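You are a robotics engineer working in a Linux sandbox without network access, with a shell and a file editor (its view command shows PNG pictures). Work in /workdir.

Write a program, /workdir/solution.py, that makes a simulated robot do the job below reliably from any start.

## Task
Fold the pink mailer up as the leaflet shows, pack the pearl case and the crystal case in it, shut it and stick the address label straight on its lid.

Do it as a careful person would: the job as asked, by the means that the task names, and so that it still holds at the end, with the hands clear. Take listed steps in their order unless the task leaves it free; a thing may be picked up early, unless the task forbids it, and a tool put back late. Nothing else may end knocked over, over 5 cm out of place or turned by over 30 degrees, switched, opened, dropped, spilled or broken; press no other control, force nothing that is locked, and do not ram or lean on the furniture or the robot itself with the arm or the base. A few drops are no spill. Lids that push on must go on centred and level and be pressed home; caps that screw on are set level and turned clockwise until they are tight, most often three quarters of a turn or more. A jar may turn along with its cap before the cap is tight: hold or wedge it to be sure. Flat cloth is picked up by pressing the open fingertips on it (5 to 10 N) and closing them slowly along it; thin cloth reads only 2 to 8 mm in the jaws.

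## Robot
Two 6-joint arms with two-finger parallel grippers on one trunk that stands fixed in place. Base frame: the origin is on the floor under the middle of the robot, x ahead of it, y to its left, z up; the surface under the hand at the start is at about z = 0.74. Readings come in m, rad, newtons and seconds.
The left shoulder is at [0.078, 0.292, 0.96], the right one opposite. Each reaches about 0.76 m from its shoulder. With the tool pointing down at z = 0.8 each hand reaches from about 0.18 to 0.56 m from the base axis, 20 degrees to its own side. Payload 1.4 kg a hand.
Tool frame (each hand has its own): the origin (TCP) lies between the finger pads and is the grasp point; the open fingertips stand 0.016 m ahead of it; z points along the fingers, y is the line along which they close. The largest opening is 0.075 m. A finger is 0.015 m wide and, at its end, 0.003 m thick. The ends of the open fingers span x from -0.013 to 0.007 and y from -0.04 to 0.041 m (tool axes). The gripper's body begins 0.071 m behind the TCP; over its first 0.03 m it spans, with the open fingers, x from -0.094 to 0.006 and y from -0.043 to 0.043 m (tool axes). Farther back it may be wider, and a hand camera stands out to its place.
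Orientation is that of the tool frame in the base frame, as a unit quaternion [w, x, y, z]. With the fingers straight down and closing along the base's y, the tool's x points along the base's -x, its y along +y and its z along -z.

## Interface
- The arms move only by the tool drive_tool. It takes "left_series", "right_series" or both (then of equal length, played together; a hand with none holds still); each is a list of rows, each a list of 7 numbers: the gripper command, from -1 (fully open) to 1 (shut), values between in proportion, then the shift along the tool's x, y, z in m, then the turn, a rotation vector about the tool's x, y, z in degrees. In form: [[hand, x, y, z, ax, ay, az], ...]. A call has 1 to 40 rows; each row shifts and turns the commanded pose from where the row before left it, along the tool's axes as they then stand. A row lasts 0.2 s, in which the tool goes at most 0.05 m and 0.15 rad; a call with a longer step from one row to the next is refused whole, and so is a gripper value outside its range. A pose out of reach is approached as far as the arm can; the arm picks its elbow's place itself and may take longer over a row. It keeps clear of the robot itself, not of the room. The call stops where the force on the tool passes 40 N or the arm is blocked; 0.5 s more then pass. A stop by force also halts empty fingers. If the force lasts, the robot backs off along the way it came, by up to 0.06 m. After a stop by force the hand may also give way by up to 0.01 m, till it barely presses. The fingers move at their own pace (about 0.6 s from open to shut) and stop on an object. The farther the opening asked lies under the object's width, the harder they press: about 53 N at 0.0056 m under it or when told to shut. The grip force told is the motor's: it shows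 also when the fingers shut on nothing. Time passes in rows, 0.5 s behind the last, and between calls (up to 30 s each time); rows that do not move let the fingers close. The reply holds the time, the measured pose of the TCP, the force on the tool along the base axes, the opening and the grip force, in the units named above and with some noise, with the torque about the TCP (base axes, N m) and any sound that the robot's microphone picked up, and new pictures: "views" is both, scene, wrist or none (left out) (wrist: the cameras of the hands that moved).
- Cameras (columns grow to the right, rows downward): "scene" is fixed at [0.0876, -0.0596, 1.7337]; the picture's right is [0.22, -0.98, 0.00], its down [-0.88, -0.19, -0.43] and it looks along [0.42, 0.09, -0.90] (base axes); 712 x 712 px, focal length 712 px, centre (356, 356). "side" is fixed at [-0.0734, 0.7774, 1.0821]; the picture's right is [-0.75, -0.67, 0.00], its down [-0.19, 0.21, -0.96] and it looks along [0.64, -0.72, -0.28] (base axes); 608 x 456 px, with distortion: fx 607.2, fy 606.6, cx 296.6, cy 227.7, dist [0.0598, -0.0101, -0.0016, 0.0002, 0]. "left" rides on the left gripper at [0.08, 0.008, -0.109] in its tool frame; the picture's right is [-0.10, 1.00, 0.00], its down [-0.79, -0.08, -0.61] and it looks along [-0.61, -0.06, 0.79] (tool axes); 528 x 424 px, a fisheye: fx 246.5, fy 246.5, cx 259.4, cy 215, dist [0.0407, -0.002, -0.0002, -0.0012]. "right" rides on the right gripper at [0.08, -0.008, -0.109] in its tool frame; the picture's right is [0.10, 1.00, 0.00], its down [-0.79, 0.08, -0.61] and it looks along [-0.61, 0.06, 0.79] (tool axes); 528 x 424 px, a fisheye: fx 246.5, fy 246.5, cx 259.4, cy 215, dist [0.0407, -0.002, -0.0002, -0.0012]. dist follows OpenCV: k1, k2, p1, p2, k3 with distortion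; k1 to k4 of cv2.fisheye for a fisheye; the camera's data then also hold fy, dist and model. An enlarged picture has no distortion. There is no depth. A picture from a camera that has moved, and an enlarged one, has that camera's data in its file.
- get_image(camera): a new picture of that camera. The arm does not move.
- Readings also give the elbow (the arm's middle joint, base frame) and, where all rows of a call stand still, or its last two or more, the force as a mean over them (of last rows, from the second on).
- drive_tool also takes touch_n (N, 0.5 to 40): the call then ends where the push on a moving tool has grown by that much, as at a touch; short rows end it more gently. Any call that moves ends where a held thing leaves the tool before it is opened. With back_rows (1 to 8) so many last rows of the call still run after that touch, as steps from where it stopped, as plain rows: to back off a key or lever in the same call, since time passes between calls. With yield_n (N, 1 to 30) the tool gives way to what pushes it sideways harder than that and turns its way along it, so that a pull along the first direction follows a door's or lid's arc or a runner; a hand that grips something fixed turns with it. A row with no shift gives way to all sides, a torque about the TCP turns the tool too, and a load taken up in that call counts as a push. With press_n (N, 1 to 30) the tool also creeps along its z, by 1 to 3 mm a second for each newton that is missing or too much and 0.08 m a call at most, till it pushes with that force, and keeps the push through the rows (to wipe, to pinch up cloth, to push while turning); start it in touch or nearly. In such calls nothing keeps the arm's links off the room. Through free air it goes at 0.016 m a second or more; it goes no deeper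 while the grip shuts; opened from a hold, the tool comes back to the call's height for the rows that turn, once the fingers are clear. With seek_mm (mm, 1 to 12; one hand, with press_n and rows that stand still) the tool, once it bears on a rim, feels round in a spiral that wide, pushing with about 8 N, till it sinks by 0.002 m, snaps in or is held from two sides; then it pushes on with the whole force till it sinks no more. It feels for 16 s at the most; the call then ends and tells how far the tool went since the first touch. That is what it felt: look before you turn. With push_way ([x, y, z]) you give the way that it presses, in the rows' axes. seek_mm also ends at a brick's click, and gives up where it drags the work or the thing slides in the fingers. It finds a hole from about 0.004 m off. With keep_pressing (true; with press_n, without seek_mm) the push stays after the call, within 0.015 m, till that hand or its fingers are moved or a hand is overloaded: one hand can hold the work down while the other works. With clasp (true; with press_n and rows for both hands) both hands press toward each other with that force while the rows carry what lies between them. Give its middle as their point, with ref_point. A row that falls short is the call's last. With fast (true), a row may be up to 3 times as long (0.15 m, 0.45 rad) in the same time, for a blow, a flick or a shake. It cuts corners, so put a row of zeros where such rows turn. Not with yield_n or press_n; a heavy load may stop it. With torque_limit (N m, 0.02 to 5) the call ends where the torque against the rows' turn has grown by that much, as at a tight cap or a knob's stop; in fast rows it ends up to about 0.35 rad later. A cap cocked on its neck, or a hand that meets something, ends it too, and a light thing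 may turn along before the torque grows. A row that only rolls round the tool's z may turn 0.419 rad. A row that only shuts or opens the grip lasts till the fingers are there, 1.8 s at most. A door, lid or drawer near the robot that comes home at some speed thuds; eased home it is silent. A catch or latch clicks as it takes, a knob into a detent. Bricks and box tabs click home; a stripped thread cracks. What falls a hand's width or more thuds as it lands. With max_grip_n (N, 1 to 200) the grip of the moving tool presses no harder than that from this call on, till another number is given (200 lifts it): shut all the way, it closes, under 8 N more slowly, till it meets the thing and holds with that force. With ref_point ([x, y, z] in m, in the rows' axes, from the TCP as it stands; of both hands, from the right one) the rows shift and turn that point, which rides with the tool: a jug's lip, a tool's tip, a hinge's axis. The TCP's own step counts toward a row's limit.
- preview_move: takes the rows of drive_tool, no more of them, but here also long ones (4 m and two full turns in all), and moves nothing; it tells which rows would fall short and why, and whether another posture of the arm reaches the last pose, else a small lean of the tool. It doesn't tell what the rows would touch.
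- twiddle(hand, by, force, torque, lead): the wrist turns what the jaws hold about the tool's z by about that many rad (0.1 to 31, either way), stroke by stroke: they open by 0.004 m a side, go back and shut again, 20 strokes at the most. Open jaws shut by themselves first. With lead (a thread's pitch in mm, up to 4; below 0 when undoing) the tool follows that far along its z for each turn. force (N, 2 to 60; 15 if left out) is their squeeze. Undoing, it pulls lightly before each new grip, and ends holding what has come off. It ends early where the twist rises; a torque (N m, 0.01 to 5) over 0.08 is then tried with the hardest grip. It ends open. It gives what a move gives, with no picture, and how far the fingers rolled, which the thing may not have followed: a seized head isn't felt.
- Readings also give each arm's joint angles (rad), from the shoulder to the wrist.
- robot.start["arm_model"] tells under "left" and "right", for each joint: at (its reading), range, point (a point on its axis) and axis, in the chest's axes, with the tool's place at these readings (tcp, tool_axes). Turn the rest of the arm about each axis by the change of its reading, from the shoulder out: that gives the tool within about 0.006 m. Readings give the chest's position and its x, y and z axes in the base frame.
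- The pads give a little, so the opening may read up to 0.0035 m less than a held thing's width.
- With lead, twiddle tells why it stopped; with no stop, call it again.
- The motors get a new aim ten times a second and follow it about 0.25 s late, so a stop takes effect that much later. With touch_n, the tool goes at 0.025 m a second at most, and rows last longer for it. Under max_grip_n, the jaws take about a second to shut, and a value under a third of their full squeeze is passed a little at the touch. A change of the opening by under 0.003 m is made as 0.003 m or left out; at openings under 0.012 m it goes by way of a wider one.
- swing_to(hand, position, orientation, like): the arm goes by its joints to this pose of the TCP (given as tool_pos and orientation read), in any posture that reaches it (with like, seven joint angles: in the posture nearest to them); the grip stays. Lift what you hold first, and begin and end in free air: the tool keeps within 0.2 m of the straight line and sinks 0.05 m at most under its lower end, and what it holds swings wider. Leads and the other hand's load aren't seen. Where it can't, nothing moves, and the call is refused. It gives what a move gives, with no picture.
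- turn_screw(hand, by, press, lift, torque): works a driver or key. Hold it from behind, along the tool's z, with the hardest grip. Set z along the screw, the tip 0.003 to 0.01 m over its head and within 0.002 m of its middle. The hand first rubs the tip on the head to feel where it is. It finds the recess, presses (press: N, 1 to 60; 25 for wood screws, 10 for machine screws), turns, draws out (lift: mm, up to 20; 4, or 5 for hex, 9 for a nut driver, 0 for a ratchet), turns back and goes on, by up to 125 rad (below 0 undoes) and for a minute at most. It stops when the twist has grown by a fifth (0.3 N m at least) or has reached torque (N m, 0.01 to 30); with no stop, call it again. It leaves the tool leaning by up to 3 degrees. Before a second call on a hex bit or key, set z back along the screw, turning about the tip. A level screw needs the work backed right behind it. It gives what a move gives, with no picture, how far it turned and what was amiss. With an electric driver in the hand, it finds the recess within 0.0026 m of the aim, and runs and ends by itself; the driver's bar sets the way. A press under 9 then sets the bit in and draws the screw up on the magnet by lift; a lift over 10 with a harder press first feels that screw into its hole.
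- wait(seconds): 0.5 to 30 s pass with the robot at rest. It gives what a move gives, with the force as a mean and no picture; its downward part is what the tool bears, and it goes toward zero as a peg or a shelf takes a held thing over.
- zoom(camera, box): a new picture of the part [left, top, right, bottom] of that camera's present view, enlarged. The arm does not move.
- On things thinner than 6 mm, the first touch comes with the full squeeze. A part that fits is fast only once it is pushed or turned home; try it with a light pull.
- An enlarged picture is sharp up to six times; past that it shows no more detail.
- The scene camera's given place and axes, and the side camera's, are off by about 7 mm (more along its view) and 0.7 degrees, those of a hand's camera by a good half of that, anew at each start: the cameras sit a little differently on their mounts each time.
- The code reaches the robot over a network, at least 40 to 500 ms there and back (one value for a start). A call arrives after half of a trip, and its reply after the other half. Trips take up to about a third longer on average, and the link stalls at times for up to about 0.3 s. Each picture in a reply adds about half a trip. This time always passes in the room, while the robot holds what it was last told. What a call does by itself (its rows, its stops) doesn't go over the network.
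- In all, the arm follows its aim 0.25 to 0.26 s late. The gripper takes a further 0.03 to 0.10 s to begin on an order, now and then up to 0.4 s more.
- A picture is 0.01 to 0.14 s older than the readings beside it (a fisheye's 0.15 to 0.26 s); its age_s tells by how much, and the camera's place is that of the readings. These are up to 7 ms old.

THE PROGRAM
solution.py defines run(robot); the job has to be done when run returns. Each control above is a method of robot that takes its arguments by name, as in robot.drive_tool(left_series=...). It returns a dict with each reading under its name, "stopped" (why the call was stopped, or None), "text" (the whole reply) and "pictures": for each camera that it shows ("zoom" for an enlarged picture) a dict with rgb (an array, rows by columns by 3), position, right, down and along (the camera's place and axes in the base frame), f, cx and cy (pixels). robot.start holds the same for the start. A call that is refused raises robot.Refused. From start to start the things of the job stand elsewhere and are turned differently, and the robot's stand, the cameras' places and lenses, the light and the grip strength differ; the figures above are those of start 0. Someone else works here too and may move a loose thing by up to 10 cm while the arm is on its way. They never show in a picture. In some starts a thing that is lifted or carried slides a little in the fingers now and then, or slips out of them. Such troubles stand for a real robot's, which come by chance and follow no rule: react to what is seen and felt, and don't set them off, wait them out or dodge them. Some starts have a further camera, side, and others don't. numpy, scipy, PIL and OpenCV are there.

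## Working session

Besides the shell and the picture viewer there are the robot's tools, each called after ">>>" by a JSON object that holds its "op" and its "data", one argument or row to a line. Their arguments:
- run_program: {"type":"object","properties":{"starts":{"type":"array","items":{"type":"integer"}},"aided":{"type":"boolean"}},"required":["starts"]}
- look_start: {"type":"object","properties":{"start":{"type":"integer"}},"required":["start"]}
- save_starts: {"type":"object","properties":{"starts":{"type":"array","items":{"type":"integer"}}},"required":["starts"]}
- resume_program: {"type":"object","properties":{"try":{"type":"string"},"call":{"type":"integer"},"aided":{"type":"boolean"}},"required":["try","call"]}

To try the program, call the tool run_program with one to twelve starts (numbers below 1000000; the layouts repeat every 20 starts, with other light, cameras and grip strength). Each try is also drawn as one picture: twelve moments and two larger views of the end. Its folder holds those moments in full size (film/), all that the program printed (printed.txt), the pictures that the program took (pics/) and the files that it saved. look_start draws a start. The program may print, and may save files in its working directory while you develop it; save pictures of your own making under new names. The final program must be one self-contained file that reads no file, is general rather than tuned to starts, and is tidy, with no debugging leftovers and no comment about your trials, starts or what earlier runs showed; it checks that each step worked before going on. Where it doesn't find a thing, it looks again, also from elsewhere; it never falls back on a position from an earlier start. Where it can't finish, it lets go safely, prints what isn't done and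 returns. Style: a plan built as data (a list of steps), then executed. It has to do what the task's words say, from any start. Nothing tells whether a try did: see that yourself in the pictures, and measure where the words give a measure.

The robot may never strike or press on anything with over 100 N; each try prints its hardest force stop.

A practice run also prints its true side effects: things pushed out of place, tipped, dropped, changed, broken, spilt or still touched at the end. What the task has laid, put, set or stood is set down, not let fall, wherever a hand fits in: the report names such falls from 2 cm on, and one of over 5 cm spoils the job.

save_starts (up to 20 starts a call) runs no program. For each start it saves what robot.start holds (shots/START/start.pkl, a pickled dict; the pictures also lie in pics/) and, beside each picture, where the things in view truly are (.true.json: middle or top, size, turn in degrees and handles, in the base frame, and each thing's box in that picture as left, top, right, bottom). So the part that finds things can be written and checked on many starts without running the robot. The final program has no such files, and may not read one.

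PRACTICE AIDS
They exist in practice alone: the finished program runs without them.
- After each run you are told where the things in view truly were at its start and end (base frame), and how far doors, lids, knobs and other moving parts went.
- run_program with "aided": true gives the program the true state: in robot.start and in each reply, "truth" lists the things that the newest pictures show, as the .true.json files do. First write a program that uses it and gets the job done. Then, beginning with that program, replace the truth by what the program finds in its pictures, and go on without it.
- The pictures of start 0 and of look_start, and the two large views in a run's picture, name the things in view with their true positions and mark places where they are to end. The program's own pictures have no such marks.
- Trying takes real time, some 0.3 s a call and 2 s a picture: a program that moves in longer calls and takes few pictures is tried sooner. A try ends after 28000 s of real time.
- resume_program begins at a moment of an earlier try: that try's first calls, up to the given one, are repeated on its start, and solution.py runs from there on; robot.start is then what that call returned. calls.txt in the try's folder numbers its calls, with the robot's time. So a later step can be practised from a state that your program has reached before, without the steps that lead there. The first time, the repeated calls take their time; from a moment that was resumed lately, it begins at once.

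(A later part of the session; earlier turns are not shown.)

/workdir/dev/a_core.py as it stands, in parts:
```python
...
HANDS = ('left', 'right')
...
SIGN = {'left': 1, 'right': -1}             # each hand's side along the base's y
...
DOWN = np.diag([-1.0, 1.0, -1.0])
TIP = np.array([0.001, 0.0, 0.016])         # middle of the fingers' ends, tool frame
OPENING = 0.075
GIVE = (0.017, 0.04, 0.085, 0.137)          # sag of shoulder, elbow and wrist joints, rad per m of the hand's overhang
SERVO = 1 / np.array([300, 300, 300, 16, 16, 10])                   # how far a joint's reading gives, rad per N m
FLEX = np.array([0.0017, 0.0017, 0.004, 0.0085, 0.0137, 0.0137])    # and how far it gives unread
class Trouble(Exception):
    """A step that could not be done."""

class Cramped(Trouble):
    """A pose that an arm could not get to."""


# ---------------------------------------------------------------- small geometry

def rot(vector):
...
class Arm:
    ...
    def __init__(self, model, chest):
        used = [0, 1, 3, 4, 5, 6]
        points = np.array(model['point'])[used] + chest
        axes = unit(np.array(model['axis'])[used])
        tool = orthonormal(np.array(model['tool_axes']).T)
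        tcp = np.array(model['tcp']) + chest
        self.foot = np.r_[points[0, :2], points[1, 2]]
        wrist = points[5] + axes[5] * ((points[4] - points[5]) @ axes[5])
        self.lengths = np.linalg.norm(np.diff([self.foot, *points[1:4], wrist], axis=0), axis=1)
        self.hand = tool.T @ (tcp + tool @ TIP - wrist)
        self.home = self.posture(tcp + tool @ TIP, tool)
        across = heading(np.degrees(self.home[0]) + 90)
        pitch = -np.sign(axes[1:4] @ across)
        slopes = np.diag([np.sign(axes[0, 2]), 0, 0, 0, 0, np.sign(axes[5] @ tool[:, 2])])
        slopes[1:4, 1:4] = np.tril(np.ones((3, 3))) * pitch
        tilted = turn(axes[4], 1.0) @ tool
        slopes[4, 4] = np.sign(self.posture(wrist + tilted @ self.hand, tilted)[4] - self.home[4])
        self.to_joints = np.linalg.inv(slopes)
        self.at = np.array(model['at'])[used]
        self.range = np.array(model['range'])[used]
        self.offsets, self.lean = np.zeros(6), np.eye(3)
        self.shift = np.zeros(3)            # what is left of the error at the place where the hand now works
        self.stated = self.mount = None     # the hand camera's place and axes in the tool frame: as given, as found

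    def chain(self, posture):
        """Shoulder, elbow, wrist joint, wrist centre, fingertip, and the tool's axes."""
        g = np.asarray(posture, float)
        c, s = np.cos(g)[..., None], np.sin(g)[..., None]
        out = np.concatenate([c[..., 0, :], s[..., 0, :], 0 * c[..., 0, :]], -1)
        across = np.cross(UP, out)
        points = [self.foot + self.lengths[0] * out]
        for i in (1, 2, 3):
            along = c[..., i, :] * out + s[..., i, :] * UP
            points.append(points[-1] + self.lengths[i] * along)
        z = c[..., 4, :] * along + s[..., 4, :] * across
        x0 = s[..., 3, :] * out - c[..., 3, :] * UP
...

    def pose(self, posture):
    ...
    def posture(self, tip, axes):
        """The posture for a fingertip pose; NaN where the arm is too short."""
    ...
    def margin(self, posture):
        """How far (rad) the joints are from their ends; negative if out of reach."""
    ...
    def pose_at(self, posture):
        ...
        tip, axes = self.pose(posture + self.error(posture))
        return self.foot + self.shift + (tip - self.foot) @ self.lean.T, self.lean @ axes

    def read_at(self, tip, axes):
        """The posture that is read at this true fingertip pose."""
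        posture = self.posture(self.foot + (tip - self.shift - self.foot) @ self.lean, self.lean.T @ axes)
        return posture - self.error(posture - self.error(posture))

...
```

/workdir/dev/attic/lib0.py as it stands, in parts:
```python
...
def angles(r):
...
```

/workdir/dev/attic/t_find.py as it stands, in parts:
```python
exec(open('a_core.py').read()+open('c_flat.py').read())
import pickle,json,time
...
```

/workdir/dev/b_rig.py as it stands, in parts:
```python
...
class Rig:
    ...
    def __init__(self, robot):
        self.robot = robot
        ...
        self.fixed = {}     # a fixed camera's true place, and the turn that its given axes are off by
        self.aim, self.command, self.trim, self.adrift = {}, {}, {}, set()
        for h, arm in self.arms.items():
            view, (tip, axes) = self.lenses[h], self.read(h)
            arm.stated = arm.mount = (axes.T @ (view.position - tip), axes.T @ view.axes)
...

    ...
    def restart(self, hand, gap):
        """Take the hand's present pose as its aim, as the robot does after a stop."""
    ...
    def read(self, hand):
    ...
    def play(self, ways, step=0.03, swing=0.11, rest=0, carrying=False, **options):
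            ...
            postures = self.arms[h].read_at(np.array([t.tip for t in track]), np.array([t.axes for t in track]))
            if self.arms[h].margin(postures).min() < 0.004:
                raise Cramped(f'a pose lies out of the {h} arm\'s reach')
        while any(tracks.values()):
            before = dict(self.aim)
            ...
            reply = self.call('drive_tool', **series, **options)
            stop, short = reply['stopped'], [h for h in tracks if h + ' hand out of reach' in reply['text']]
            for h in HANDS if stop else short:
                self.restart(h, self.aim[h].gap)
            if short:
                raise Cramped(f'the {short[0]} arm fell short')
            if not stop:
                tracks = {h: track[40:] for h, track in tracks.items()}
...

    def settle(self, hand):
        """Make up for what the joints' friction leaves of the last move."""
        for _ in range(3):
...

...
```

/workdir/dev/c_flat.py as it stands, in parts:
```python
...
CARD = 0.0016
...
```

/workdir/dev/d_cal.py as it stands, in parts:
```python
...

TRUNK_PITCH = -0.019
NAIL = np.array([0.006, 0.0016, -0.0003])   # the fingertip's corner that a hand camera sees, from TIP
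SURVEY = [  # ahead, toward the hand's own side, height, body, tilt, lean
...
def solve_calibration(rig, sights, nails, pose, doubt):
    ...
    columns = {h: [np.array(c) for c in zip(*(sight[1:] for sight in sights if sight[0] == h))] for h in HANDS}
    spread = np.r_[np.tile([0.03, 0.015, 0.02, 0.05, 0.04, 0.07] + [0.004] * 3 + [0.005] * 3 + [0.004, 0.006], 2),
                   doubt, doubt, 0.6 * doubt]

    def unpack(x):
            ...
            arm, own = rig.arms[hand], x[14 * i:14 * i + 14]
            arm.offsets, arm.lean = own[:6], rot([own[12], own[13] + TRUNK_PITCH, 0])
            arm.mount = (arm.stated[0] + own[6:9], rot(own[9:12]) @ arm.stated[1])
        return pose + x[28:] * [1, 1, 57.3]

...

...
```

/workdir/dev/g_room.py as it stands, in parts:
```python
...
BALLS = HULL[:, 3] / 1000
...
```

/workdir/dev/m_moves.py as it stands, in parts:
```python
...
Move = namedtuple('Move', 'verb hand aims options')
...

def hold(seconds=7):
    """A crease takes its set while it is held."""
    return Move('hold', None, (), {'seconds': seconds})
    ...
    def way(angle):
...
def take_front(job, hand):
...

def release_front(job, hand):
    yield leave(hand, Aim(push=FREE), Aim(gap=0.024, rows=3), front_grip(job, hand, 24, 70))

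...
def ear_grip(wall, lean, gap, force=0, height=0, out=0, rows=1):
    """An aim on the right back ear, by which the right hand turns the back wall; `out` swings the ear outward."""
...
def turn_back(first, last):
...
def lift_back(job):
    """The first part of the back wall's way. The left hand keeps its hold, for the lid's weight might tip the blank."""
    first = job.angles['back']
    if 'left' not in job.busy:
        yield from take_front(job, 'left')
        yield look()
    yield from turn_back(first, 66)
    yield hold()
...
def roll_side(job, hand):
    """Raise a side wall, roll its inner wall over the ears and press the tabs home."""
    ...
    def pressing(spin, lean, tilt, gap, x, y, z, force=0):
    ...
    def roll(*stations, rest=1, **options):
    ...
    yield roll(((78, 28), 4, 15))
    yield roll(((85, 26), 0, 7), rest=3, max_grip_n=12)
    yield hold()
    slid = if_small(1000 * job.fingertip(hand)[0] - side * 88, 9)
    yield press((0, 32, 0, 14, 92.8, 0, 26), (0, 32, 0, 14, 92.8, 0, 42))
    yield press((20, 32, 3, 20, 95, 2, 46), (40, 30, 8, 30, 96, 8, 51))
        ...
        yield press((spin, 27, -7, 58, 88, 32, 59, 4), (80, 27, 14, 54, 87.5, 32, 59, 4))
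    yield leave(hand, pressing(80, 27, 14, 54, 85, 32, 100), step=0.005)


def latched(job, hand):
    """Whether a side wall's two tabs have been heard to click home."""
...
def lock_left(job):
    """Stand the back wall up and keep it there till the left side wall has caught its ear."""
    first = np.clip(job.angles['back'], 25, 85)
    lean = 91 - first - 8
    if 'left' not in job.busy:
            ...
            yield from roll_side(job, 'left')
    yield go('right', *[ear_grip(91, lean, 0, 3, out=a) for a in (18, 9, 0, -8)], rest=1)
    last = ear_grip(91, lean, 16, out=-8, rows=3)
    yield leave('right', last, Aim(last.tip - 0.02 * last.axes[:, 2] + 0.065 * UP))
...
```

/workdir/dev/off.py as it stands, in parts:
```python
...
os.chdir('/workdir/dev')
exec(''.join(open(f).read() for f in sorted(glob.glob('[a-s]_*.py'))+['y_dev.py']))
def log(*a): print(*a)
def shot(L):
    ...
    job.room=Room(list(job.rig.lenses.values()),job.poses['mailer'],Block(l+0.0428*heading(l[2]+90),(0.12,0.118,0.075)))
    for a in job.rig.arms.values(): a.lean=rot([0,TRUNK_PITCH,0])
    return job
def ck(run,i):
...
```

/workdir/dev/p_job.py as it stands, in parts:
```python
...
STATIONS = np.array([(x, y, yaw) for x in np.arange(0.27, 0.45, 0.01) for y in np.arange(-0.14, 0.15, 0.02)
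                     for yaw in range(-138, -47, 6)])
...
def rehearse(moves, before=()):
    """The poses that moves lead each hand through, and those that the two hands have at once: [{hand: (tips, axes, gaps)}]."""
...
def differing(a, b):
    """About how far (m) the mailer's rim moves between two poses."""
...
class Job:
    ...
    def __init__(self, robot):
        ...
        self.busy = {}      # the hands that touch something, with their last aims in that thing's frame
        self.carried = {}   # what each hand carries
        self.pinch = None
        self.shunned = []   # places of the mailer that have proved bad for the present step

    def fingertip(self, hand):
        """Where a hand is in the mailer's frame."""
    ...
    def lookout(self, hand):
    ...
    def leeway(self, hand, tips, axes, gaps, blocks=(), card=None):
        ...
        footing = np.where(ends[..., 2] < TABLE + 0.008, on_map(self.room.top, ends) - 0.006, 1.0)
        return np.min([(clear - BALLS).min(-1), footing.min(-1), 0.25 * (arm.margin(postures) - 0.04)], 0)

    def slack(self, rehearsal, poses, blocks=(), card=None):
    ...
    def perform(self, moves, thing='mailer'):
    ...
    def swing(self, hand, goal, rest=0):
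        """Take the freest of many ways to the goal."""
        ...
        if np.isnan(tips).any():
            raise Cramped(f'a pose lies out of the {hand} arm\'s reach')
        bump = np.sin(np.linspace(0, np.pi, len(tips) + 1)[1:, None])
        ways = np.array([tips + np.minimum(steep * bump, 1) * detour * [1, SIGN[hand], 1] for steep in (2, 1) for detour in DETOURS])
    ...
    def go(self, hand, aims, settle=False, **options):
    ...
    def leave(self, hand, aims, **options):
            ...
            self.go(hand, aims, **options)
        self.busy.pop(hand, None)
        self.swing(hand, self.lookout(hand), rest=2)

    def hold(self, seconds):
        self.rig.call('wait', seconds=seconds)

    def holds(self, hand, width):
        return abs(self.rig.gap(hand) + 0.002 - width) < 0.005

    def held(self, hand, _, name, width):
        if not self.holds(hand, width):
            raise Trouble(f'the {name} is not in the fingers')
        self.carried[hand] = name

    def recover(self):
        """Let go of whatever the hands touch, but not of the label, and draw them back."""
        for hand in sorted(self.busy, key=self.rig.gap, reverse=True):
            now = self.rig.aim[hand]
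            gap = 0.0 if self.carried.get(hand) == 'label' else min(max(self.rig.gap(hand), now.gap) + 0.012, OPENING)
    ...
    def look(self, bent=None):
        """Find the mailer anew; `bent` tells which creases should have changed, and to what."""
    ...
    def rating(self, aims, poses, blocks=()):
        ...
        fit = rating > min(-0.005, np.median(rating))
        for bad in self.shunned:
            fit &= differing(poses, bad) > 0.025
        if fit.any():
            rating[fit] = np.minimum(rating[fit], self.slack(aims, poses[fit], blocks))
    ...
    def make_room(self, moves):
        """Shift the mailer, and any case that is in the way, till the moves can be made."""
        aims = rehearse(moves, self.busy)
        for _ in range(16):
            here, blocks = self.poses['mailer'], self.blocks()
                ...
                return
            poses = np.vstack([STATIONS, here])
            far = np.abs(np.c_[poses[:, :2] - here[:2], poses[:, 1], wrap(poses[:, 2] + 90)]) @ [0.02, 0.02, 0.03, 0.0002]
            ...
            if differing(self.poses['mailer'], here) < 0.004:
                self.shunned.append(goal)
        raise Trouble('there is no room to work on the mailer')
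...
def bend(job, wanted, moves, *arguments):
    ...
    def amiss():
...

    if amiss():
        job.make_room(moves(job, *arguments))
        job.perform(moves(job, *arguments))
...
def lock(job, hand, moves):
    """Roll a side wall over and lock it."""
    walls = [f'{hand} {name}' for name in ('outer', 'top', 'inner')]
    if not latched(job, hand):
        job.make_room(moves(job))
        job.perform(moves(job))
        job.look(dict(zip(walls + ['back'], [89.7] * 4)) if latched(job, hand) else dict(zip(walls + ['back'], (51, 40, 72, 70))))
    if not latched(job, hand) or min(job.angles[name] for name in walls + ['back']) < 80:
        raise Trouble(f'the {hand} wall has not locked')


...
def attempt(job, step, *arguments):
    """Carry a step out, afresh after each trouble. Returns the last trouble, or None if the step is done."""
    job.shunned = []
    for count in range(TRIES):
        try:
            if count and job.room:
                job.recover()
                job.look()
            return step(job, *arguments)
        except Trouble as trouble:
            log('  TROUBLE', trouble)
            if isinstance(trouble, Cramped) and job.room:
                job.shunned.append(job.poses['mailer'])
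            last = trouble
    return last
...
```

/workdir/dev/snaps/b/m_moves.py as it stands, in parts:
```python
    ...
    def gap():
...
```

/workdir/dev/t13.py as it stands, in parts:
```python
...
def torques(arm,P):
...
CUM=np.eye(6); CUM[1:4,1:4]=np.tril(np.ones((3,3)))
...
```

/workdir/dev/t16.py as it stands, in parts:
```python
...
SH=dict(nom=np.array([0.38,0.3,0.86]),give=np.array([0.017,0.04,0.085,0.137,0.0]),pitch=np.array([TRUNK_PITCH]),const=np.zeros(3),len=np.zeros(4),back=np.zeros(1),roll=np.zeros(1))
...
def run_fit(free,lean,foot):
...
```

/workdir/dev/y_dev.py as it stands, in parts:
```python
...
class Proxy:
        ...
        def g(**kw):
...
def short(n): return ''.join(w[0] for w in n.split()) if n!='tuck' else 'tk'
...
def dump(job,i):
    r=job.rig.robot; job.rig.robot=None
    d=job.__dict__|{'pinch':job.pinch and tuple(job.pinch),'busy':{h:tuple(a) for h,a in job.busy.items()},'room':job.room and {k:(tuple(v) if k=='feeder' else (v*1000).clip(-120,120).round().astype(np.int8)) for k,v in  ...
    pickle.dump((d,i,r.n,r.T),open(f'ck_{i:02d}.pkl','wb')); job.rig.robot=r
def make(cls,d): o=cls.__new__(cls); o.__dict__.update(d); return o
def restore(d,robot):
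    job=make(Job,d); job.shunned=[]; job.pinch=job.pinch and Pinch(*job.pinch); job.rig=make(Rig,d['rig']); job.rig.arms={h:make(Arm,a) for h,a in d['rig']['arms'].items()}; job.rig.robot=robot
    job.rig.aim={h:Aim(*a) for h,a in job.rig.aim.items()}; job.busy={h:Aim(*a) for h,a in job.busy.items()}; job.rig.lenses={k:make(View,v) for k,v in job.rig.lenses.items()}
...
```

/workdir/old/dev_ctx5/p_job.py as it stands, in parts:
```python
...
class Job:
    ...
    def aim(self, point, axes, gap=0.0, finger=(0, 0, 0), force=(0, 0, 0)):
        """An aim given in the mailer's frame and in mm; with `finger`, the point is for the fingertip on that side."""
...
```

```bash
cd /workdir/dev; cat > t17.py <<'EOF'
import sys; sys.argv.append('x')
exec(open('/workdir/dev/t16.py').read())
def model2(h,arm0,d,sh,own):
    arm=copy.copy(arm0); P=d['P']; g=sh['give']; off=own[:6]
    def dq(P): return off+(torques(arm0,P)*np.r_[0,-g[0],-g[1],-g[2],g[3],g[4]])@CUM.T
    nom=arm.posture(sh['nom']*[1,SIGN[h],1],DOWN)[None]; a,A=arm.pose(nom); b,B=arm.pose(nom+dq(nom))
    bk=np.zeros_like(P); bk[:,0]=sh['back']*np.sign(P[:,0]-d['B'][:,0])
    tip,ax=arm.pose(P+dq(P)+bk); tip=tip+(a-A@TIP)-(b-B@TIP)+sh['const']*[1,SIGN[h],1]+own[14:17]
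    lean=rot([own[12]+SIGN[h]*sh['roll'][0],own[13]+sh['pitch'][0],0])
    return arm.foot+(tip-arm.foot)@lean.T,lean@ax,(arm0.stated[0]+own[6:9],rot(own[9:12])@arm0.stated[1])
SH['pitch']=np.zeros(1)
run_fit(['nom','give','pitch','const'],1e-5,1e-5)
run_fit(['nom','give'],1e-5,1e-5)
run_fit(['nom','give','back'],1e-5,1e-5)
run_fit(['nom','give','const'],1e-5,1e-5)
run_fit(['nom','give'],0.003,0.001)
EOF
time python3 t17.py
```

```text
['nom', 'give', 'pitch', 'const'] 1e-05 1e-05 cost 1128 0.85/0.19 0.72/0.16 0.69/0.15 0.77/0.13 0.64/0.11 0.69/0.19 0.57/0.12 0.82/0.14
    {'nom': [0.3407, 0.3003, 0.8323], 'give': [0.0254, 0.0211, 0.0602, 0.1261, -0.015], 'pitch': [-0.0144], 'const': [-0.0007, -0.0004, -0.005]} own sd [ 6.5  4.5  7.6 50.7 22.4 43.3  2.8  1.9  3.9  3.9  5.6  3.   0.   0.   0.   0.   0. ] mean [  2.7  -1.7  -3.2  20.5 -13.8 -30.3  -1.5  -1.2   2.1  -1.2   4.5  -0.6   0.   -0.   -0.   -0.   -0. ]
['nom', 'give'] 1e-05 1e-05 cost 1639 1.11/0.23 0.86/0.22 0.97/0.22 0.84/0.15 0.85/0.16 0.75/0.15 0.75/0.17 1.01/0.18
    {'nom': [0.2857, 0.289, 0.7663], 'give': [0.0324, 0.0392, 0.0528, 0.0613, -0.0122]} own sd [ 6.9 13.1 12.8 59.4 20.8 43.4  2.7  2.   4.2  4.   4.3  8.   0.   0.   0.   0.   0. ] mean [  2.1  12.4  11.   37.1 -13.9 -31.6  -1.4  -1.1   2.5  -0.9   2.9   0.8   0.   -0.    0.    0.   -0. ]
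['nom', 'give', 'back'] 1e-05 1e-05 cost 1560 1.05/0.23 0.79/0.21 0.96/0.22 0.79/0.15 0.77/0.16 0.65/0.15 0.74/0.17 0.90/0.17
    {'nom': [0.2565, 0.2874, 0.7839], 'give': [0.0271, 0.0486, 0.046, 0.0653, -0.0289], 'back': [-0.0012]} own sd [ 6.9  8.4 13.  59.5 20.8 44.2  2.7  2.   4.1  3.9  4.3 10.3  0.   0.   0.   0.   0. ] mean [  1.8   7.3  11.2  37.3 -13.9 -33.   -1.4  -1.    2.3  -0.9   2.8   2.2   0.   -0.    0.    0.   -0. ]
['nom', 'give', 'const'] 1e-05 1e-05 cost 1592 1.08/0.23 0.84/0.22 0.97/0.22 0.81/0.15 0.86/0.16 0.72/0.16 0.73/0.17 0.99/0.18
    {'nom': [0.3536, 0.2973, 0.8556], 'give': [0.0333, 0.0346, 0.0549, 0.0506, -0.0176], 'const': [0.0006, 0.0008, -0.0017]} own sd [ 6.7 13.9 14.9 59.1 20.9 43.9  2.7  2.1  3.9  4.   4.3  2.5  0.   0.   0.   0.   0. ] mean [  2.8  13.3  13.2  36.5 -13.9 -30.3  -1.4  -1.3   2.   -0.8   2.8  -0.6   0.   -0.    0.   -0.   -0. ]
['nom', 'give'] 0.003 0.001 cost 1043 0.84/0.19 0.68/0.15 0.60/0.13 0.74/0.12 0.60/0.11 0.70/0.12 0.58/0.12 0.86/0.12
    {'nom': [0.2254, 0.3144, 0.7108], 'give': [0.0253, 0.0206, 0.0561, 0.11, -0.0311]} own sd [ 7.7  3.8  7.6 56.2 23.7 44.2  2.8  1.8  4.1  3.9  5.5  0.8  4.  12.9  0.5  1.1  2.3] mean [  0.    1.7  -1.   23.7 -15.2 -31.4  -1.6  -1.1   2.1  -1.1   4.4  -0.5  -0.3 -11.5   0.2  -0.7  -1.8]
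real	0m33.464s
user	0m45.912s
sys	0m0.119s
```

```bash
cd /workdir/dev; cat > /tmp/e2.py <<'EOF'
import sys; sys.path.insert(0,'/workdir/dev'); from ed import *
sub('a_core.py',"GIVE = (0.017, 0.04, 0.085, 0.137)          # sag of shoulder, elbow and wrist joints, rad per m of the hand's overhang\n",
"""GIVE = (0.025, 0.021, 0.059, 0.122)         # sag of shoulder, elbow and wrist joints, rad per m of the hand's overhang
SLUMP, PITCH = np.array([0.001, 0.0, -0.0022]), -0.014      # how far the shoulders lie and lean from where they are read
NEUTRAL = np.array([0.35, 0.3, 0.82])       # where the left arm's joint offsets leave its hand's place as read
""",
"""        self.offsets, self.lean = np.zeros(6), np.eye(3)
""","""        self.tune(np.zeros(6), np.zeros(2))
""",
"""    def chain(self, posture):
""","""    def tune(self, offsets, lean):
        \"\"\"Take the joints' readings to be off by so much, and the shoulder to lean so far about x and y.\"\"\"
        neutral = self.posture(NEUTRAL * [1, np.sign(self.foot[1]), 1], DOWN)
        tips, axes = self.pose(neutral + np.outer([0, 1], offsets))
        read, true = tips - axes @ TIP
        self.offsets, self.lean, self.shoulder = offsets, rot([lean[0], lean[1] + PITCH, 0]), self.foot + SLUMP + read - true

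    def chain(self, posture):
""",
"return self.foot + self.shift + (tip - self.foot) @ self.lean.T","return self.shoulder + self.shift + (tip - self.foot) @ self.lean.T",
"(tip - self.shift - self.foot) @ self.lean,","(tip - self.shift - self.shoulder) @ self.lean,")
sub('d_cal.py',"TRUNK_PITCH = -0.019\n","",
"            arm.offsets, arm.lean = own[:6], rot([own[12], own[13] + TRUNK_PITCH, 0])\n","            arm.tune(own[:6], own[12:])\n",
"[0.03, 0.015, 0.02, 0.05, 0.04, 0.07] + [0.004] * 3 + [0.005] * 3 + [0.004, 0.006]","[0.01, 0.007, 0.01, 0.06, 0.04, 0.06] + [0.004] * 3 + [0.005] * 3 + [0.003, 0.003]")
sub('y_dev.py',"job.rig.arms={h:make(Arm,a) for h,a in d['rig']['arms'].items()}","job.rig.arms={h:make(Arm,{'shoulder':a['foot']}|a) for h,a in d['rig']['arms'].items()}")
sub('off.py',"    for a in job.rig.arms.values(): a.lean=rot([0,TRUNK_PITCH,0])\n","")
EOF
python3 /tmp/e2.py; grep -n "TRUNK_PITCH" *.py dry | grep -v "^t1[2-7]"; sed -i 's/^SH=dict/TRUNK_PITCH=-0.019\nSH=dict/' t16.py; cat dry | head -60
```

```text
dry:31:    for a in job.rig.arms.values(): a.lean=g.rot([0,g.TRUNK_PITCH,0])
#!/usr/bin/env python3
"""dry [-v] layouts..: run solution.py against a mock robot that tracks perfectly (log in /tmp/dryN/log.txt)"""
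import re,sys,os,pickle,copy,json,glob,numpy as np,zlib,base64,time
from scipy.spatial.transform import Rotation as Ro
class M:
    class Refused(Exception): pass
    def __init__(s):
        s.start=dict(S); s.r={k:v for k,v in S.items() if k!='pictures'}; s.width=None
        if G['RESUME']: s.r.update(pickle.loads(zlib.decompress(base64.b64decode(G['RESUME'])))[0]['rig']['reading'])
        else: s.start['truth']=[t for f in glob.glob(f'/workdir/shots/{L}/pics/*.true.json') for t in json.load(open(f))['things']]
    def rep(s,**k): return dict(s.r,text='',stopped=None,**k)
    def drive_tool(s,**k):
        for h in('left','right'):
            if h+'_series' not in k: continue
            w,x,y,z=s.r[h+'_orientation']; R=Ro.from_quat([x,y,z,w]).as_matrix(); p=np.array(s.r[h+'_tool_pos'])
            assert len(k[h+'_series'])<=40
            for row in k[h+'_series']:
                assert np.linalg.norm(row[1:4])<=0.05 and np.linalg.norm(row[4:])<=8.59,row
                p=p+R@row[1:4]; R=R@Ro.from_rotvec(row[4:],degrees=True).as_matrix()
            x,y,z,w=Ro.from_matrix(R).as_quat(); s.r[h+'_orientation']=[w,x,y,z]; s.r[h+'_tool_pos']=list(p); s.r[h+'_finger_gap']=(1-row[0])*0.0375
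        return s.rep(pictures={})
    def get_image(s,camera): return s.rep(pictures={camera:S['pictures'][camera]})
    def zoom(s,camera,box): return s.rep(pictures={'zoom':S['pictures'][camera]})
    def swing_to(s,hand,position,orientation,like=None): s.r[hand+'_orientation']=orientation; s.r[hand+'_tool_pos']=position; return s.rep()
    def wait(s,seconds): return s.rep()
    def preview_move(s,**k): return s.rep()
def survey(job):
    g=type('g',(),G); job.poses['mailer']=g.tpose('mailer'); l=g.tpose('address label'); job.poses['label']=l
    for n in g.CASES: job.poses[n]=g.tpose(n)
    job.room=g.Room(list(job.rig.lenses.values()),job.poses['mailer'],g.Block(l+0.0428*g.heading(l[2]+90),(0.12,0.118,0.075)))
    for a in job.rig.arms.values(): a.lean=g.rot([0,g.TRUNK_PITCH,0])
    job.rig.travel({h:job.rig.direct(h,job.lookout(h)) for h in g.HANDS})
def look(s,bent=None): s.angles.update(bent or {}); return s.close_views()
src=open('/workdir/solution.py').read()
for L in [int(a) for a in sys.argv[1:] if a!='-v'] or [15]:
    os.makedirs(f'/tmp/dry{L}',exist_ok=True); os.chdir(f'/tmp/dry{L}'); os.system('rm -f ./*')
    G={'__name__':'sol','DRY':True}; exec(compile(src,'solution.py','exec'),G); S=pickle.load(open(f'/workdir/shots/{L}/start.pkl','rb'))
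    G['PLAN'][:2]=[('m',lambda j:0),('s',survey)]; G['Job'].holds=lambda *a,**k:1; G['Job'].look=look; G['Job'].hold=lambda s,seconds:setattr(s.rig,'clicks',s.rig.clicks+2*(G['STEP'][0] in(13,14))); G['Job'].locate=lambda s,*a,**k:list(s.look_round()); G['Job'].glance=G['borne_out']=lambda *a,**k:0; G['label_on_lid']=lambda j:np.array([20,2.5]); t0=time.time()
    G['run'](M()); t=open('log.txt').read(); out=[]
    for l in t.split('\n'):
        w=l.split()
        if '=== step' in l: st=w[3]
        elif '  room ' in l: p=np.array(l.split('->')[1].split('rating')[0].strip(' []').split(),float); out.append(f'{st}:{p[0]*100:.0f},{p[1]*100:.0f},{p[2]:.0f}r{w[-1]}')
        elif '  drag ' in l and 'case' in l: out.append('F'+w[2][0])
        elif 'TROUBLE' in l: out.append(f'T{st}('+l.split('TROUBLE')[1][:50]+')')
        elif '  pinch' in l: out.append('P'+re.sub('[^-0-9,]|^.*?=','',l).replace(',,',',')+l.split("'")[1][0])
        elif 'note way' in l: out.append(f'W{st}{w[3]}{w[4]}')
        elif '  stow ' in l: out.append('S'+w[2][0])
    print(L,' '.join(out),f'{time.time()-t0:.0f}s',t[t.index('Traceback'):][:300].strip() if 'Traceback' in t else 'ok')
```

```bash
cd /workdir/runs; awk '/step 14/,0' 073_start31/log.txt | grep -v "^.*!!" | sed 's/\]  */] /' | cut -c1-140 | sed -n '/^\[61[5-9]\]/,/^\[64[0-9]\]/p' | head -30; grep -h " g\(6\|7\|8\|9\|1[0-3]\) box" 07[0-3]*/log.txt | awk '{for(i=1;i<=NF;i++) if($i~/^g[0-9]/) print $i}' | sort | uniq -c
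```

```text
[616] look 368,141,-90 d-2,1,0 e-6,-7,-0.5 q0.81 lt=90/81 li=90/98 ri=69/73
[618] gR -0.6,-3.0,0.0 q0.63
[619] . r R 85,1,23 e -1,1,1 F 1.4,-0.7,-0.8 g44  | box -15,7,1 -0 t0 rbe=99 ro=11
[620] . r R 114,-0,69 e -2,-0,-1 F 0.5,-1.9,0.0 g44  | box -15,7,1 -0 t0 rbe=94
[623] gL -6.8,-1.1,0.0 q0.75
[624] . l L -74,-1,55 e 1,-1,-3 F -0.8,0.1,12.4 g40  | box -15,7,1 -0 t0 
[626] gR -7.6,-7.8,0.0 q0.69
[626] TROUBLE the mailer is not where it was
[634] look 369,150,-90 d0,9,-1 e-6,-6,-0.4 q0.79 lt=90/81 li=90/98
[636] gR 0.1,-2.9,0.0 q0.59
[637] . r R 84,-0,24 e -2,-0,2 F 0.7,-0.5,0.2 g44  | box -15,6,1 0 t0 rbe=98
[638] . r R 116,0,71 e -0,0,1 F 0.2,-0.1,-0.6 g44  | box -15,6,1 0 t0 rbe=94
[641] gL -7.4,-1.6,0.0 q0.73
      2 g10
      1 g11
      2 g12
      2 g9
```

```bash
cd /workdir/dev; sed -i '/TRUNK_PITCH/d' dry; cat > /tmp/e3.py <<'EOF'
import sys; sys.path.insert(0,'/workdir/dev'); from ed import *
sub('m_moves.py',"""def hold(seconds=7):
""","""def keep(hand):
    \"\"\"This hand's hold on the card is to outlast the step and any trouble.\"\"\"
    return Move('keep', hand, (), {})


def expect(fact, otherwise):
    return Move('expect', None, (), {'fact': fact, 'otherwise': otherwise})


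def hold(seconds=7):
""",
"""def release_front(job, hand):
""","""def steady_front(job):
    \"\"\"Have the left hand hold the front wall, for the lid's weight tips the blank while the back wall is half up.\"\"\"
    if job.kept != 'left':
        yield from take_front(job, 'left')
        yield keep('left')
        yield look()


def release_front(job, hand):
""",
"""    \"\"\"The first part of the back wall's way. The left hand keeps its hold, for the lid's weight might tip the blank.\"\"\"
    first = job.angles['back']
    if 'left' not in job.busy:
        yield from take_front(job, 'left')
        yield look()
""","""    \"\"\"The first part of the back wall's way, which is more than the wrist can turn at once.\"\"\"
    first = job.angles['back']
    yield from steady_front(job)
""",
"""    yield roll(((85, 26), 0, 7), rest=3, max_grip_n=12)
    yield hold()
""","""    yield roll(((85, 26), 0, 7), rest=3, max_grip_n=12)
    yield expect(0.0076 < job.rig.gap(hand), f'the {hand} wall has got away')
    yield hold()
""",
"""    yield leave(hand, pressing(80, 27, 14, 54, 85, 32, 100), step=0.005)
""","""    yield leave(hand, pressing(80, 27, 14, 54, 85, 32, 100), step=0.005)
    yield look(**{f'{hand} outer': 51, f'{hand} top': 40, f'{hand} inner': 72})
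    yield expect(latched(job, hand), f'the {hand} wall has not clicked home')
""")
cut('m_moves.py',"    first = np.clip(job.angles['back'], 25, 85)\n","    yield go('right', *[ear_grip(91, lean, 0, 3, out=a) for a in (18, 9, 0, -8)], rest=1)\n",
"""    if job.kept == 'right':
        lean = np.degrees(np.arccos(-job.busy['right'].axes[2, 2]))
    else:
        first = np.clip(job.angles['back'], 25, 83)
        lean = 83 - first
        yield from steady_front(job)
        yield from turn_back(first, 91)
        yield go('right', ear_grip(91, lean, 0, 6))
        yield keep('right')
        yield from release_front(job, 'left')
    yield go('right', ear_grip(91, lean, 0, 6, out=14), ear_grip(91, lean, 0, 6, out=27), rest=1)
    yield look(back=91, right_back_ear=63)
    if not latched(job, 'left'):
        yield from roll_side(job, 'left')
""")
sub('p_job.py',"""        self.carried = {}   # what each hand carries
""","""        self.kept = None    # the one of them that must not let go
        self.carried = {}   # what each hand carries
""",
"""        self.shunned = []   # places of the mailer that have proved bad for the present step
""","""        self.shunned = []   # places of the mailer that have proved bad for the present step
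        self.working = []   # the creases that it bends
""",
"""        self.busy.pop(hand, None)
        self.swing(hand, self.lookout(hand), rest=2)
""","""        self.busy.pop(hand, None)
        self.kept = None if self.kept == hand else self.kept
        self.swing(hand, self.lookout(hand), rest=2)

    def expect(self, fact, otherwise):
        if not fact:
            raise Trouble(otherwise)

    def keep(self, hand, _):
        self.expect(self.holds(hand, CARD), 'the card is not in the fingers')
        self.kept = hand
""",
"""        return abs(self.rig.gap(hand) + 0.002 - width) < 0.005

    def held(self, hand, _, name, width):
        if not self.holds(hand, width):
            raise Trouble(f'the {name} is not in the fingers')
""","""        return max(width - 0.007, width / 2) <= self.rig.gap(hand) < width + 0.003 or not width and self.rig.gap(hand) < 0.003

    def held(self, hand, _, name, width):
        self.expect(self.holds(hand, width), f'the {name} is not in the fingers')
""",
"""        for hand in sorted(self.busy, key=self.rig.gap, reverse=True):
""","""        if self.kept and not self.holds(self.kept, CARD):
            self.kept = None
        for hand in sorted(self.busy.keys() - {self.kept}, key=self.rig.gap, reverse=True):
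""",
"""    if amiss():
        job.make_room(""","""    job.working = list(wanted)
    if amiss():
        job.make_room(""",
"""    walls = [f'{hand} {name}' for name in ('outer', 'top', 'inner')]
    if not latched(job, hand):
        job.make_room(moves(job))
        job.perform(moves(job))
        job.look(dict(zip(walls + ['back'], [89.7] * 4)) if latched(job, hand) else dict(zip(walls + ['back'], (51, 40, 72, 70))))
    if not latched(job, hand) or min(job.angles[name] for name in walls + ['back']) < 80:
        raise Trouble(f'the {hand} wall has not locked')
""","""    job.working = ['back'] + [f'{hand} {name}' for name in ('outer', 'top', 'inner')]
    if job.kept or not latched(job, hand):
        job.make_room(moves(job))
        job.perform(moves(job))
    job.look(dict.fromkeys(job.working, 89.7))
    job.expect(min(job.angles[name] for name in job.working) > 80, f'the {hand} wall has not locked')
""",
"""    job.shunned = []
    for count""","""    job.shunned, job.working = [], []
    for count""",
"""                job.recover()
                job.look()
""","""                job.recover()
                job.look({name: job.angles[name] for name in job.working})
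""",
"""    job.recover()
    if job.carried:""","""    job.kept = None
    job.recover()
    if job.carried:""")
sub('y_dev.py',"job.shunned=[];","job.shunned=[]; job.kept=d.get('kept','left' if d['busy'] else None);")
EOF
python3 /tmp/e3.py; grep -n "^CARD" *.py; sed -i "s/G\['Job'\].holds=lambda \*a,\*\*k:1;/G['Job'].holds=G['Job'].expect=lambda *a,**k:1;/" dry; ./bld; ./dry 15 1; grep -h "g[0-9] " /workdir/runs/073_start36/log.txt | grep -o " g[0-9] " | sort | uniq -c
```

```text
c_flat.py:20:CARD = 0.0016
built 126193
15 4:33,2,-90r14 6:30,0,-90r14 7:32,0,-90r14 10:35,0,-90r14 13:36,-2,-90r14 P378,-1,35,0r 21:43,-2,-78r14 21:43,-2,-78r14 23:37,0,-90r14 44s ok
1 2:34,-4,-96r14 Sp 2:31,0,-90r14 4:30,0,-90r14 5:31,0,-84r14 8:34,0,-90r10 Sc 8:34,0,-90r14 13:36,-2,-90r14 P428,1,35,0r 21:40,0,-90r14 23:37,0,-90r14 54s ok
     62  g0 
      3  g1 
     46  g2 
```

```bash
cd /workdir/dev; python3 - <<'EOF'
import sys; sys.path.insert(0,'/workdir/dev'); from ed import *
sub('p_job.py',"return max(width - 0.007, width / 2) <= self.rig.gap(hand) < width + 0.003 or not width and self.rig.gap(hand) < 0.003","return -np.interp(width, [0.002, 0.04], [0.001, 0.007]) < self.rig.gap(hand) - width < 0.003")
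EOF
W=220 ./seg 073_start37 215 282 | grep -v " \. "; grep -n "row 1" /workdir/runs/073_start37/printed.txt | head -2; sed -n '278,281p' /workdir/runs/073_start37/calls.txt | cut -c1-300
```

```text
[215] look 290,23,-102 d-0,-0,0 e0,1,-0.4 q0.91 rbe=94
[215] === step 8 lift the front wall cpu 33
[215] room [   0.29     0.023 -102.395] -> [   0.31    0.04 -132.  ] rating 14
[215] drag mailer 8 of 8 [('left', array([0.28, 0.12, 0.74]), array([-0.5, -0.9,  0. ])), ('right', array([ 0.44, -0.08,  0.74]), array([-1.,  0.,  0.]))]
[226] look 284,26,-130 d-26,-14,2 e-1,-0,-0.0 q0.92 
[226] room [   0.284    0.026 -130.048] -> [   0.31    0.04 -132.  ] rating 14
[226] drag mailer 5 of 5 [('left', array([0.28, 0.15, 0.74]), array([-1.,  0.,  0.])), ('right', array([ 0.43, -0.06,  0.74]), array([-1.,  0.,  0.]))]
[237] look 321,42,-131 d11,2,1 e-0,0,-0.2 q0.91 
[239] gL -1.3,-1.1,0.0 q0.86
[254] look 316,47,-131 d-4,4,1 e-1,-0,0.4 q0.91 f=3
[254] TROUBLE the front stands at 3 degrees
[258] look 317,47,-131 d0,-0,-0 e-0,-0,0.3 q0.91 
[260] gL -1.7,-1.0,0.0 q0.85
[274] look 316,48,-130 d-1,2,0 e-0,0,-0.2 q0.88 f=14
[274] === step 9 raise the front wall cpu 48
[274] room [   0.316    0.048 -130.248] -> [  0.32   0.04 -90.  ] rating 2
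[279] at pearl n4 e-1,-1,-1.8 q0.81
[279] drag pearl case 12 of 12 [('left', array([0.2 , 0.23, 0.76]), array([-0.3,  0.9,  0.1]))]
[280] !! ["left hand out of reach, approached as far as the arm can: row 12 (row 12: the arm would meet the robot's body; short by 0.006 m and 0.035 rad)"]
[280] TROUBLE the left arm fell short
278 612.5 s get_image
279 613.0 s get_image
280 617.8 s drive_tool
281 622.8 s drive_tool
```

View /workdir/runs/073_start37/film.png

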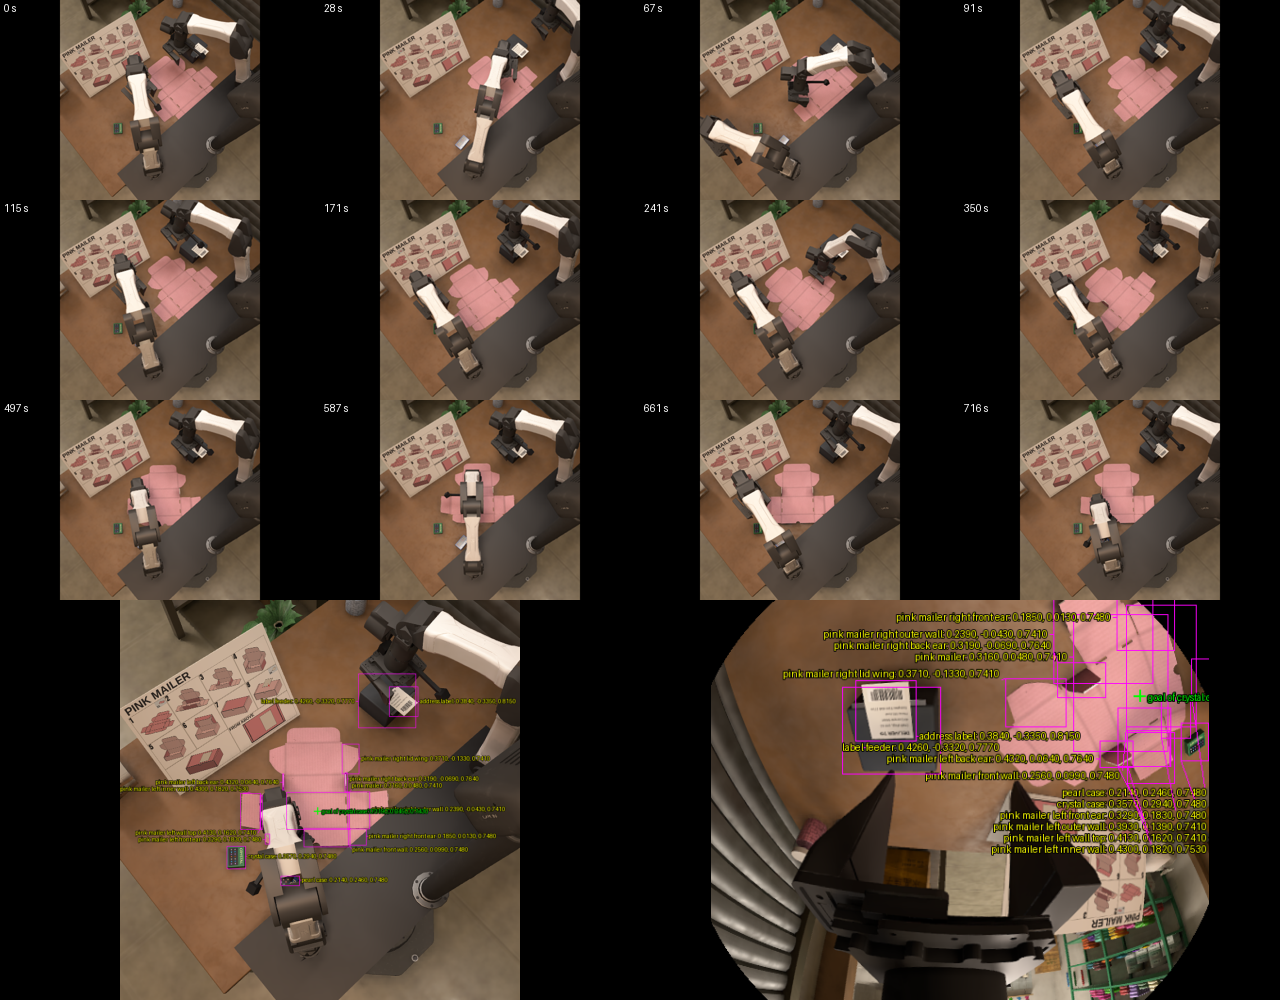

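```bash
cd /workdir/dev; grep -h "out of reach" /workdir/runs/0[5-7]*/log.txt | sed 's/^[^"'"'"']*//' | cut -c1-190 | sort | uniq | shuf -n 6 --random-source=/workdir/dev/a_core.py; cat > /tmp/e4.py <<'EOF'
import sys; sys.path.insert(0,'/workdir/dev'); from ed import *
sub('a_core.py','''

class Cramped(Trouble):
    """A pose that an arm could not get to."""
''','')
sub('b_rig.py',"""            if self.arms[h].margin(postures).min() < 0.004:
                raise Cramped(f'a pose lies out of the {h} arm\\'s reach')
""","""            margins = self.arms[h].margin(postures)
            if margins.min() < 0.004:
                self.bar(h, track[margins.argmin()])
""",
"""            stop, short = reply['stopped'], [h for h in tracks if h + ' hand out of reach' in reply['text']]
            for h in HANDS if stop else short:
                self.restart(h, self.aim[h].gap)
            if short:
                raise Cramped(f'the {short[0]} arm fell short')
""","""            stop, short = reply['stopped'], dict(re.findall(r'(left|right) hand out of reach.*?rows? (\\d+)', reply['text']))
            for h in HANDS if stop else short:
                self.restart(h, self.aim[h].gap)
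            for h in short.keys() & tracks.keys():
                self.bar(h, tracks[h][int(short[h]) - 1])
""",
"""    def settle(self, hand):
""","""    def bar(self, hand, aim):
        self.barred[hand].append(aim)
        raise Trouble(f'a pose lies out of the {hand} arm\\'s reach')

    def settle(self, hand):
""",
"""        self.aim, self.command, self.trim, self.adrift = {}, {}, {}, set()
""","""        self.aim, self.command, self.trim, self.adrift = {}, {}, {}, set()
        self.barred = {h: [] for h in HANDS}    # aims that the arms could not get to
""")
sub('p_job.py',"""            raise Cramped(f'a pose lies out of the {hand} arm\\'s reach')
""","""            rig.bar(hand, goal)
""",
"""        return np.min([(clear - BALLS).min(-1), footing.min(-1), 0.25 * (arm.margin(postures) - 0.04)], 0)
""","""        barred = [np.linalg.norm(tips - bad.tip, axis=-1) + 0.06 * np.linalg.norm(axes - bad.axes, axis=(-2, -1)) - 0.02 for bad in self.rig.barred[hand]]
        return np.min([(clear - BALLS).min(-1), footing.min(-1), 0.25 * (arm.margin(postures) - 0.04), *barred], 0)
""",
"""        self.shunned = []   # places of the mailer that have proved bad for the present step
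        self.working = []   # the creases that it bends
""","""        self.working = []   # the creases that the present step bends
""",
"""        for bad in self.shunned:
            fit &= differing(poses, bad) > 0.025
""","",
"""        aims = rehearse(moves, self.busy)
""","""        aims, stations = rehearse(moves, self.busy), STATIONS
""",
"poses = np.vstack([STATIONS, here])","poses = np.vstack([stations, here])",
"self.shunned.append(goal)","stations = stations[differing(stations, goal) > 0.025]",
"""    job.shunned, job.working = [], []
""","""    job.working, job.rig.barred = [], {hand: [] for hand in HANDS}
""",
"""            if isinstance(trouble, Cramped) and job.room:
                job.shunned.append(job.poses['mailer'])
""","")
sub('y_dev.py',"job.shunned=[];","","make(Rig,d['rig']);","make(Rig,d['rig']|{'barred':{h:[] for h in HANDS}});","'rig':job.rig.__dict__|{","'rig':job.rig.__dict__|{'barred':0,")
EOF
python3 /tmp/e4.py; grep -n "Cramped\|shunned" [a-s]_*.py; ./bld x_lock.py; ./dry 17
```

```text
"left hand out of reach, approached as far as the arm can: row 12 (row 12: the arm would meet the robot's body; short by 0.006 m and 0.035 rad)"]
"left hand out of reach, approached as far as the arm can: row 7 (row 7: the arm would meet the robot's body; short by 0.005 m and 0.0 rad)"]
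'right hand out of reach, approached as far as the arm can: row 16 (row 16: joint 4 at its end (1 is at the shoulder); short by 0.005 m and 0.017 rad)']
"right hand out of reach, approached as far as the arm can: row 5 (row 5: the arm would meet the robot's body; short by 0.01 m and 0.0 rad)"]
"right hand out of reach, approached as far as the arm can: row 3 (row 3: the arm would meet the robot's body; short by 0.014 m and 0.0 rad)"]
"left hand out of reach, approached as far as the arm can: row 1 (row 1: the arm would meet the robot's body; short by 0.007 m and 0.052 rad)", "right hand out of reach, approached as far as
built 127097
17 2:30,0,-90r14 3:30,0,-90r14 5:32,0,-90r14 10:32,0,-78r12 11:32,0,-102r13 12:32,0,-90r14 13:36,-2,-90r14 14:37,10,-90r14 Fp 19:37,0,-90r14 P448,1,35,0r 53s ok
```

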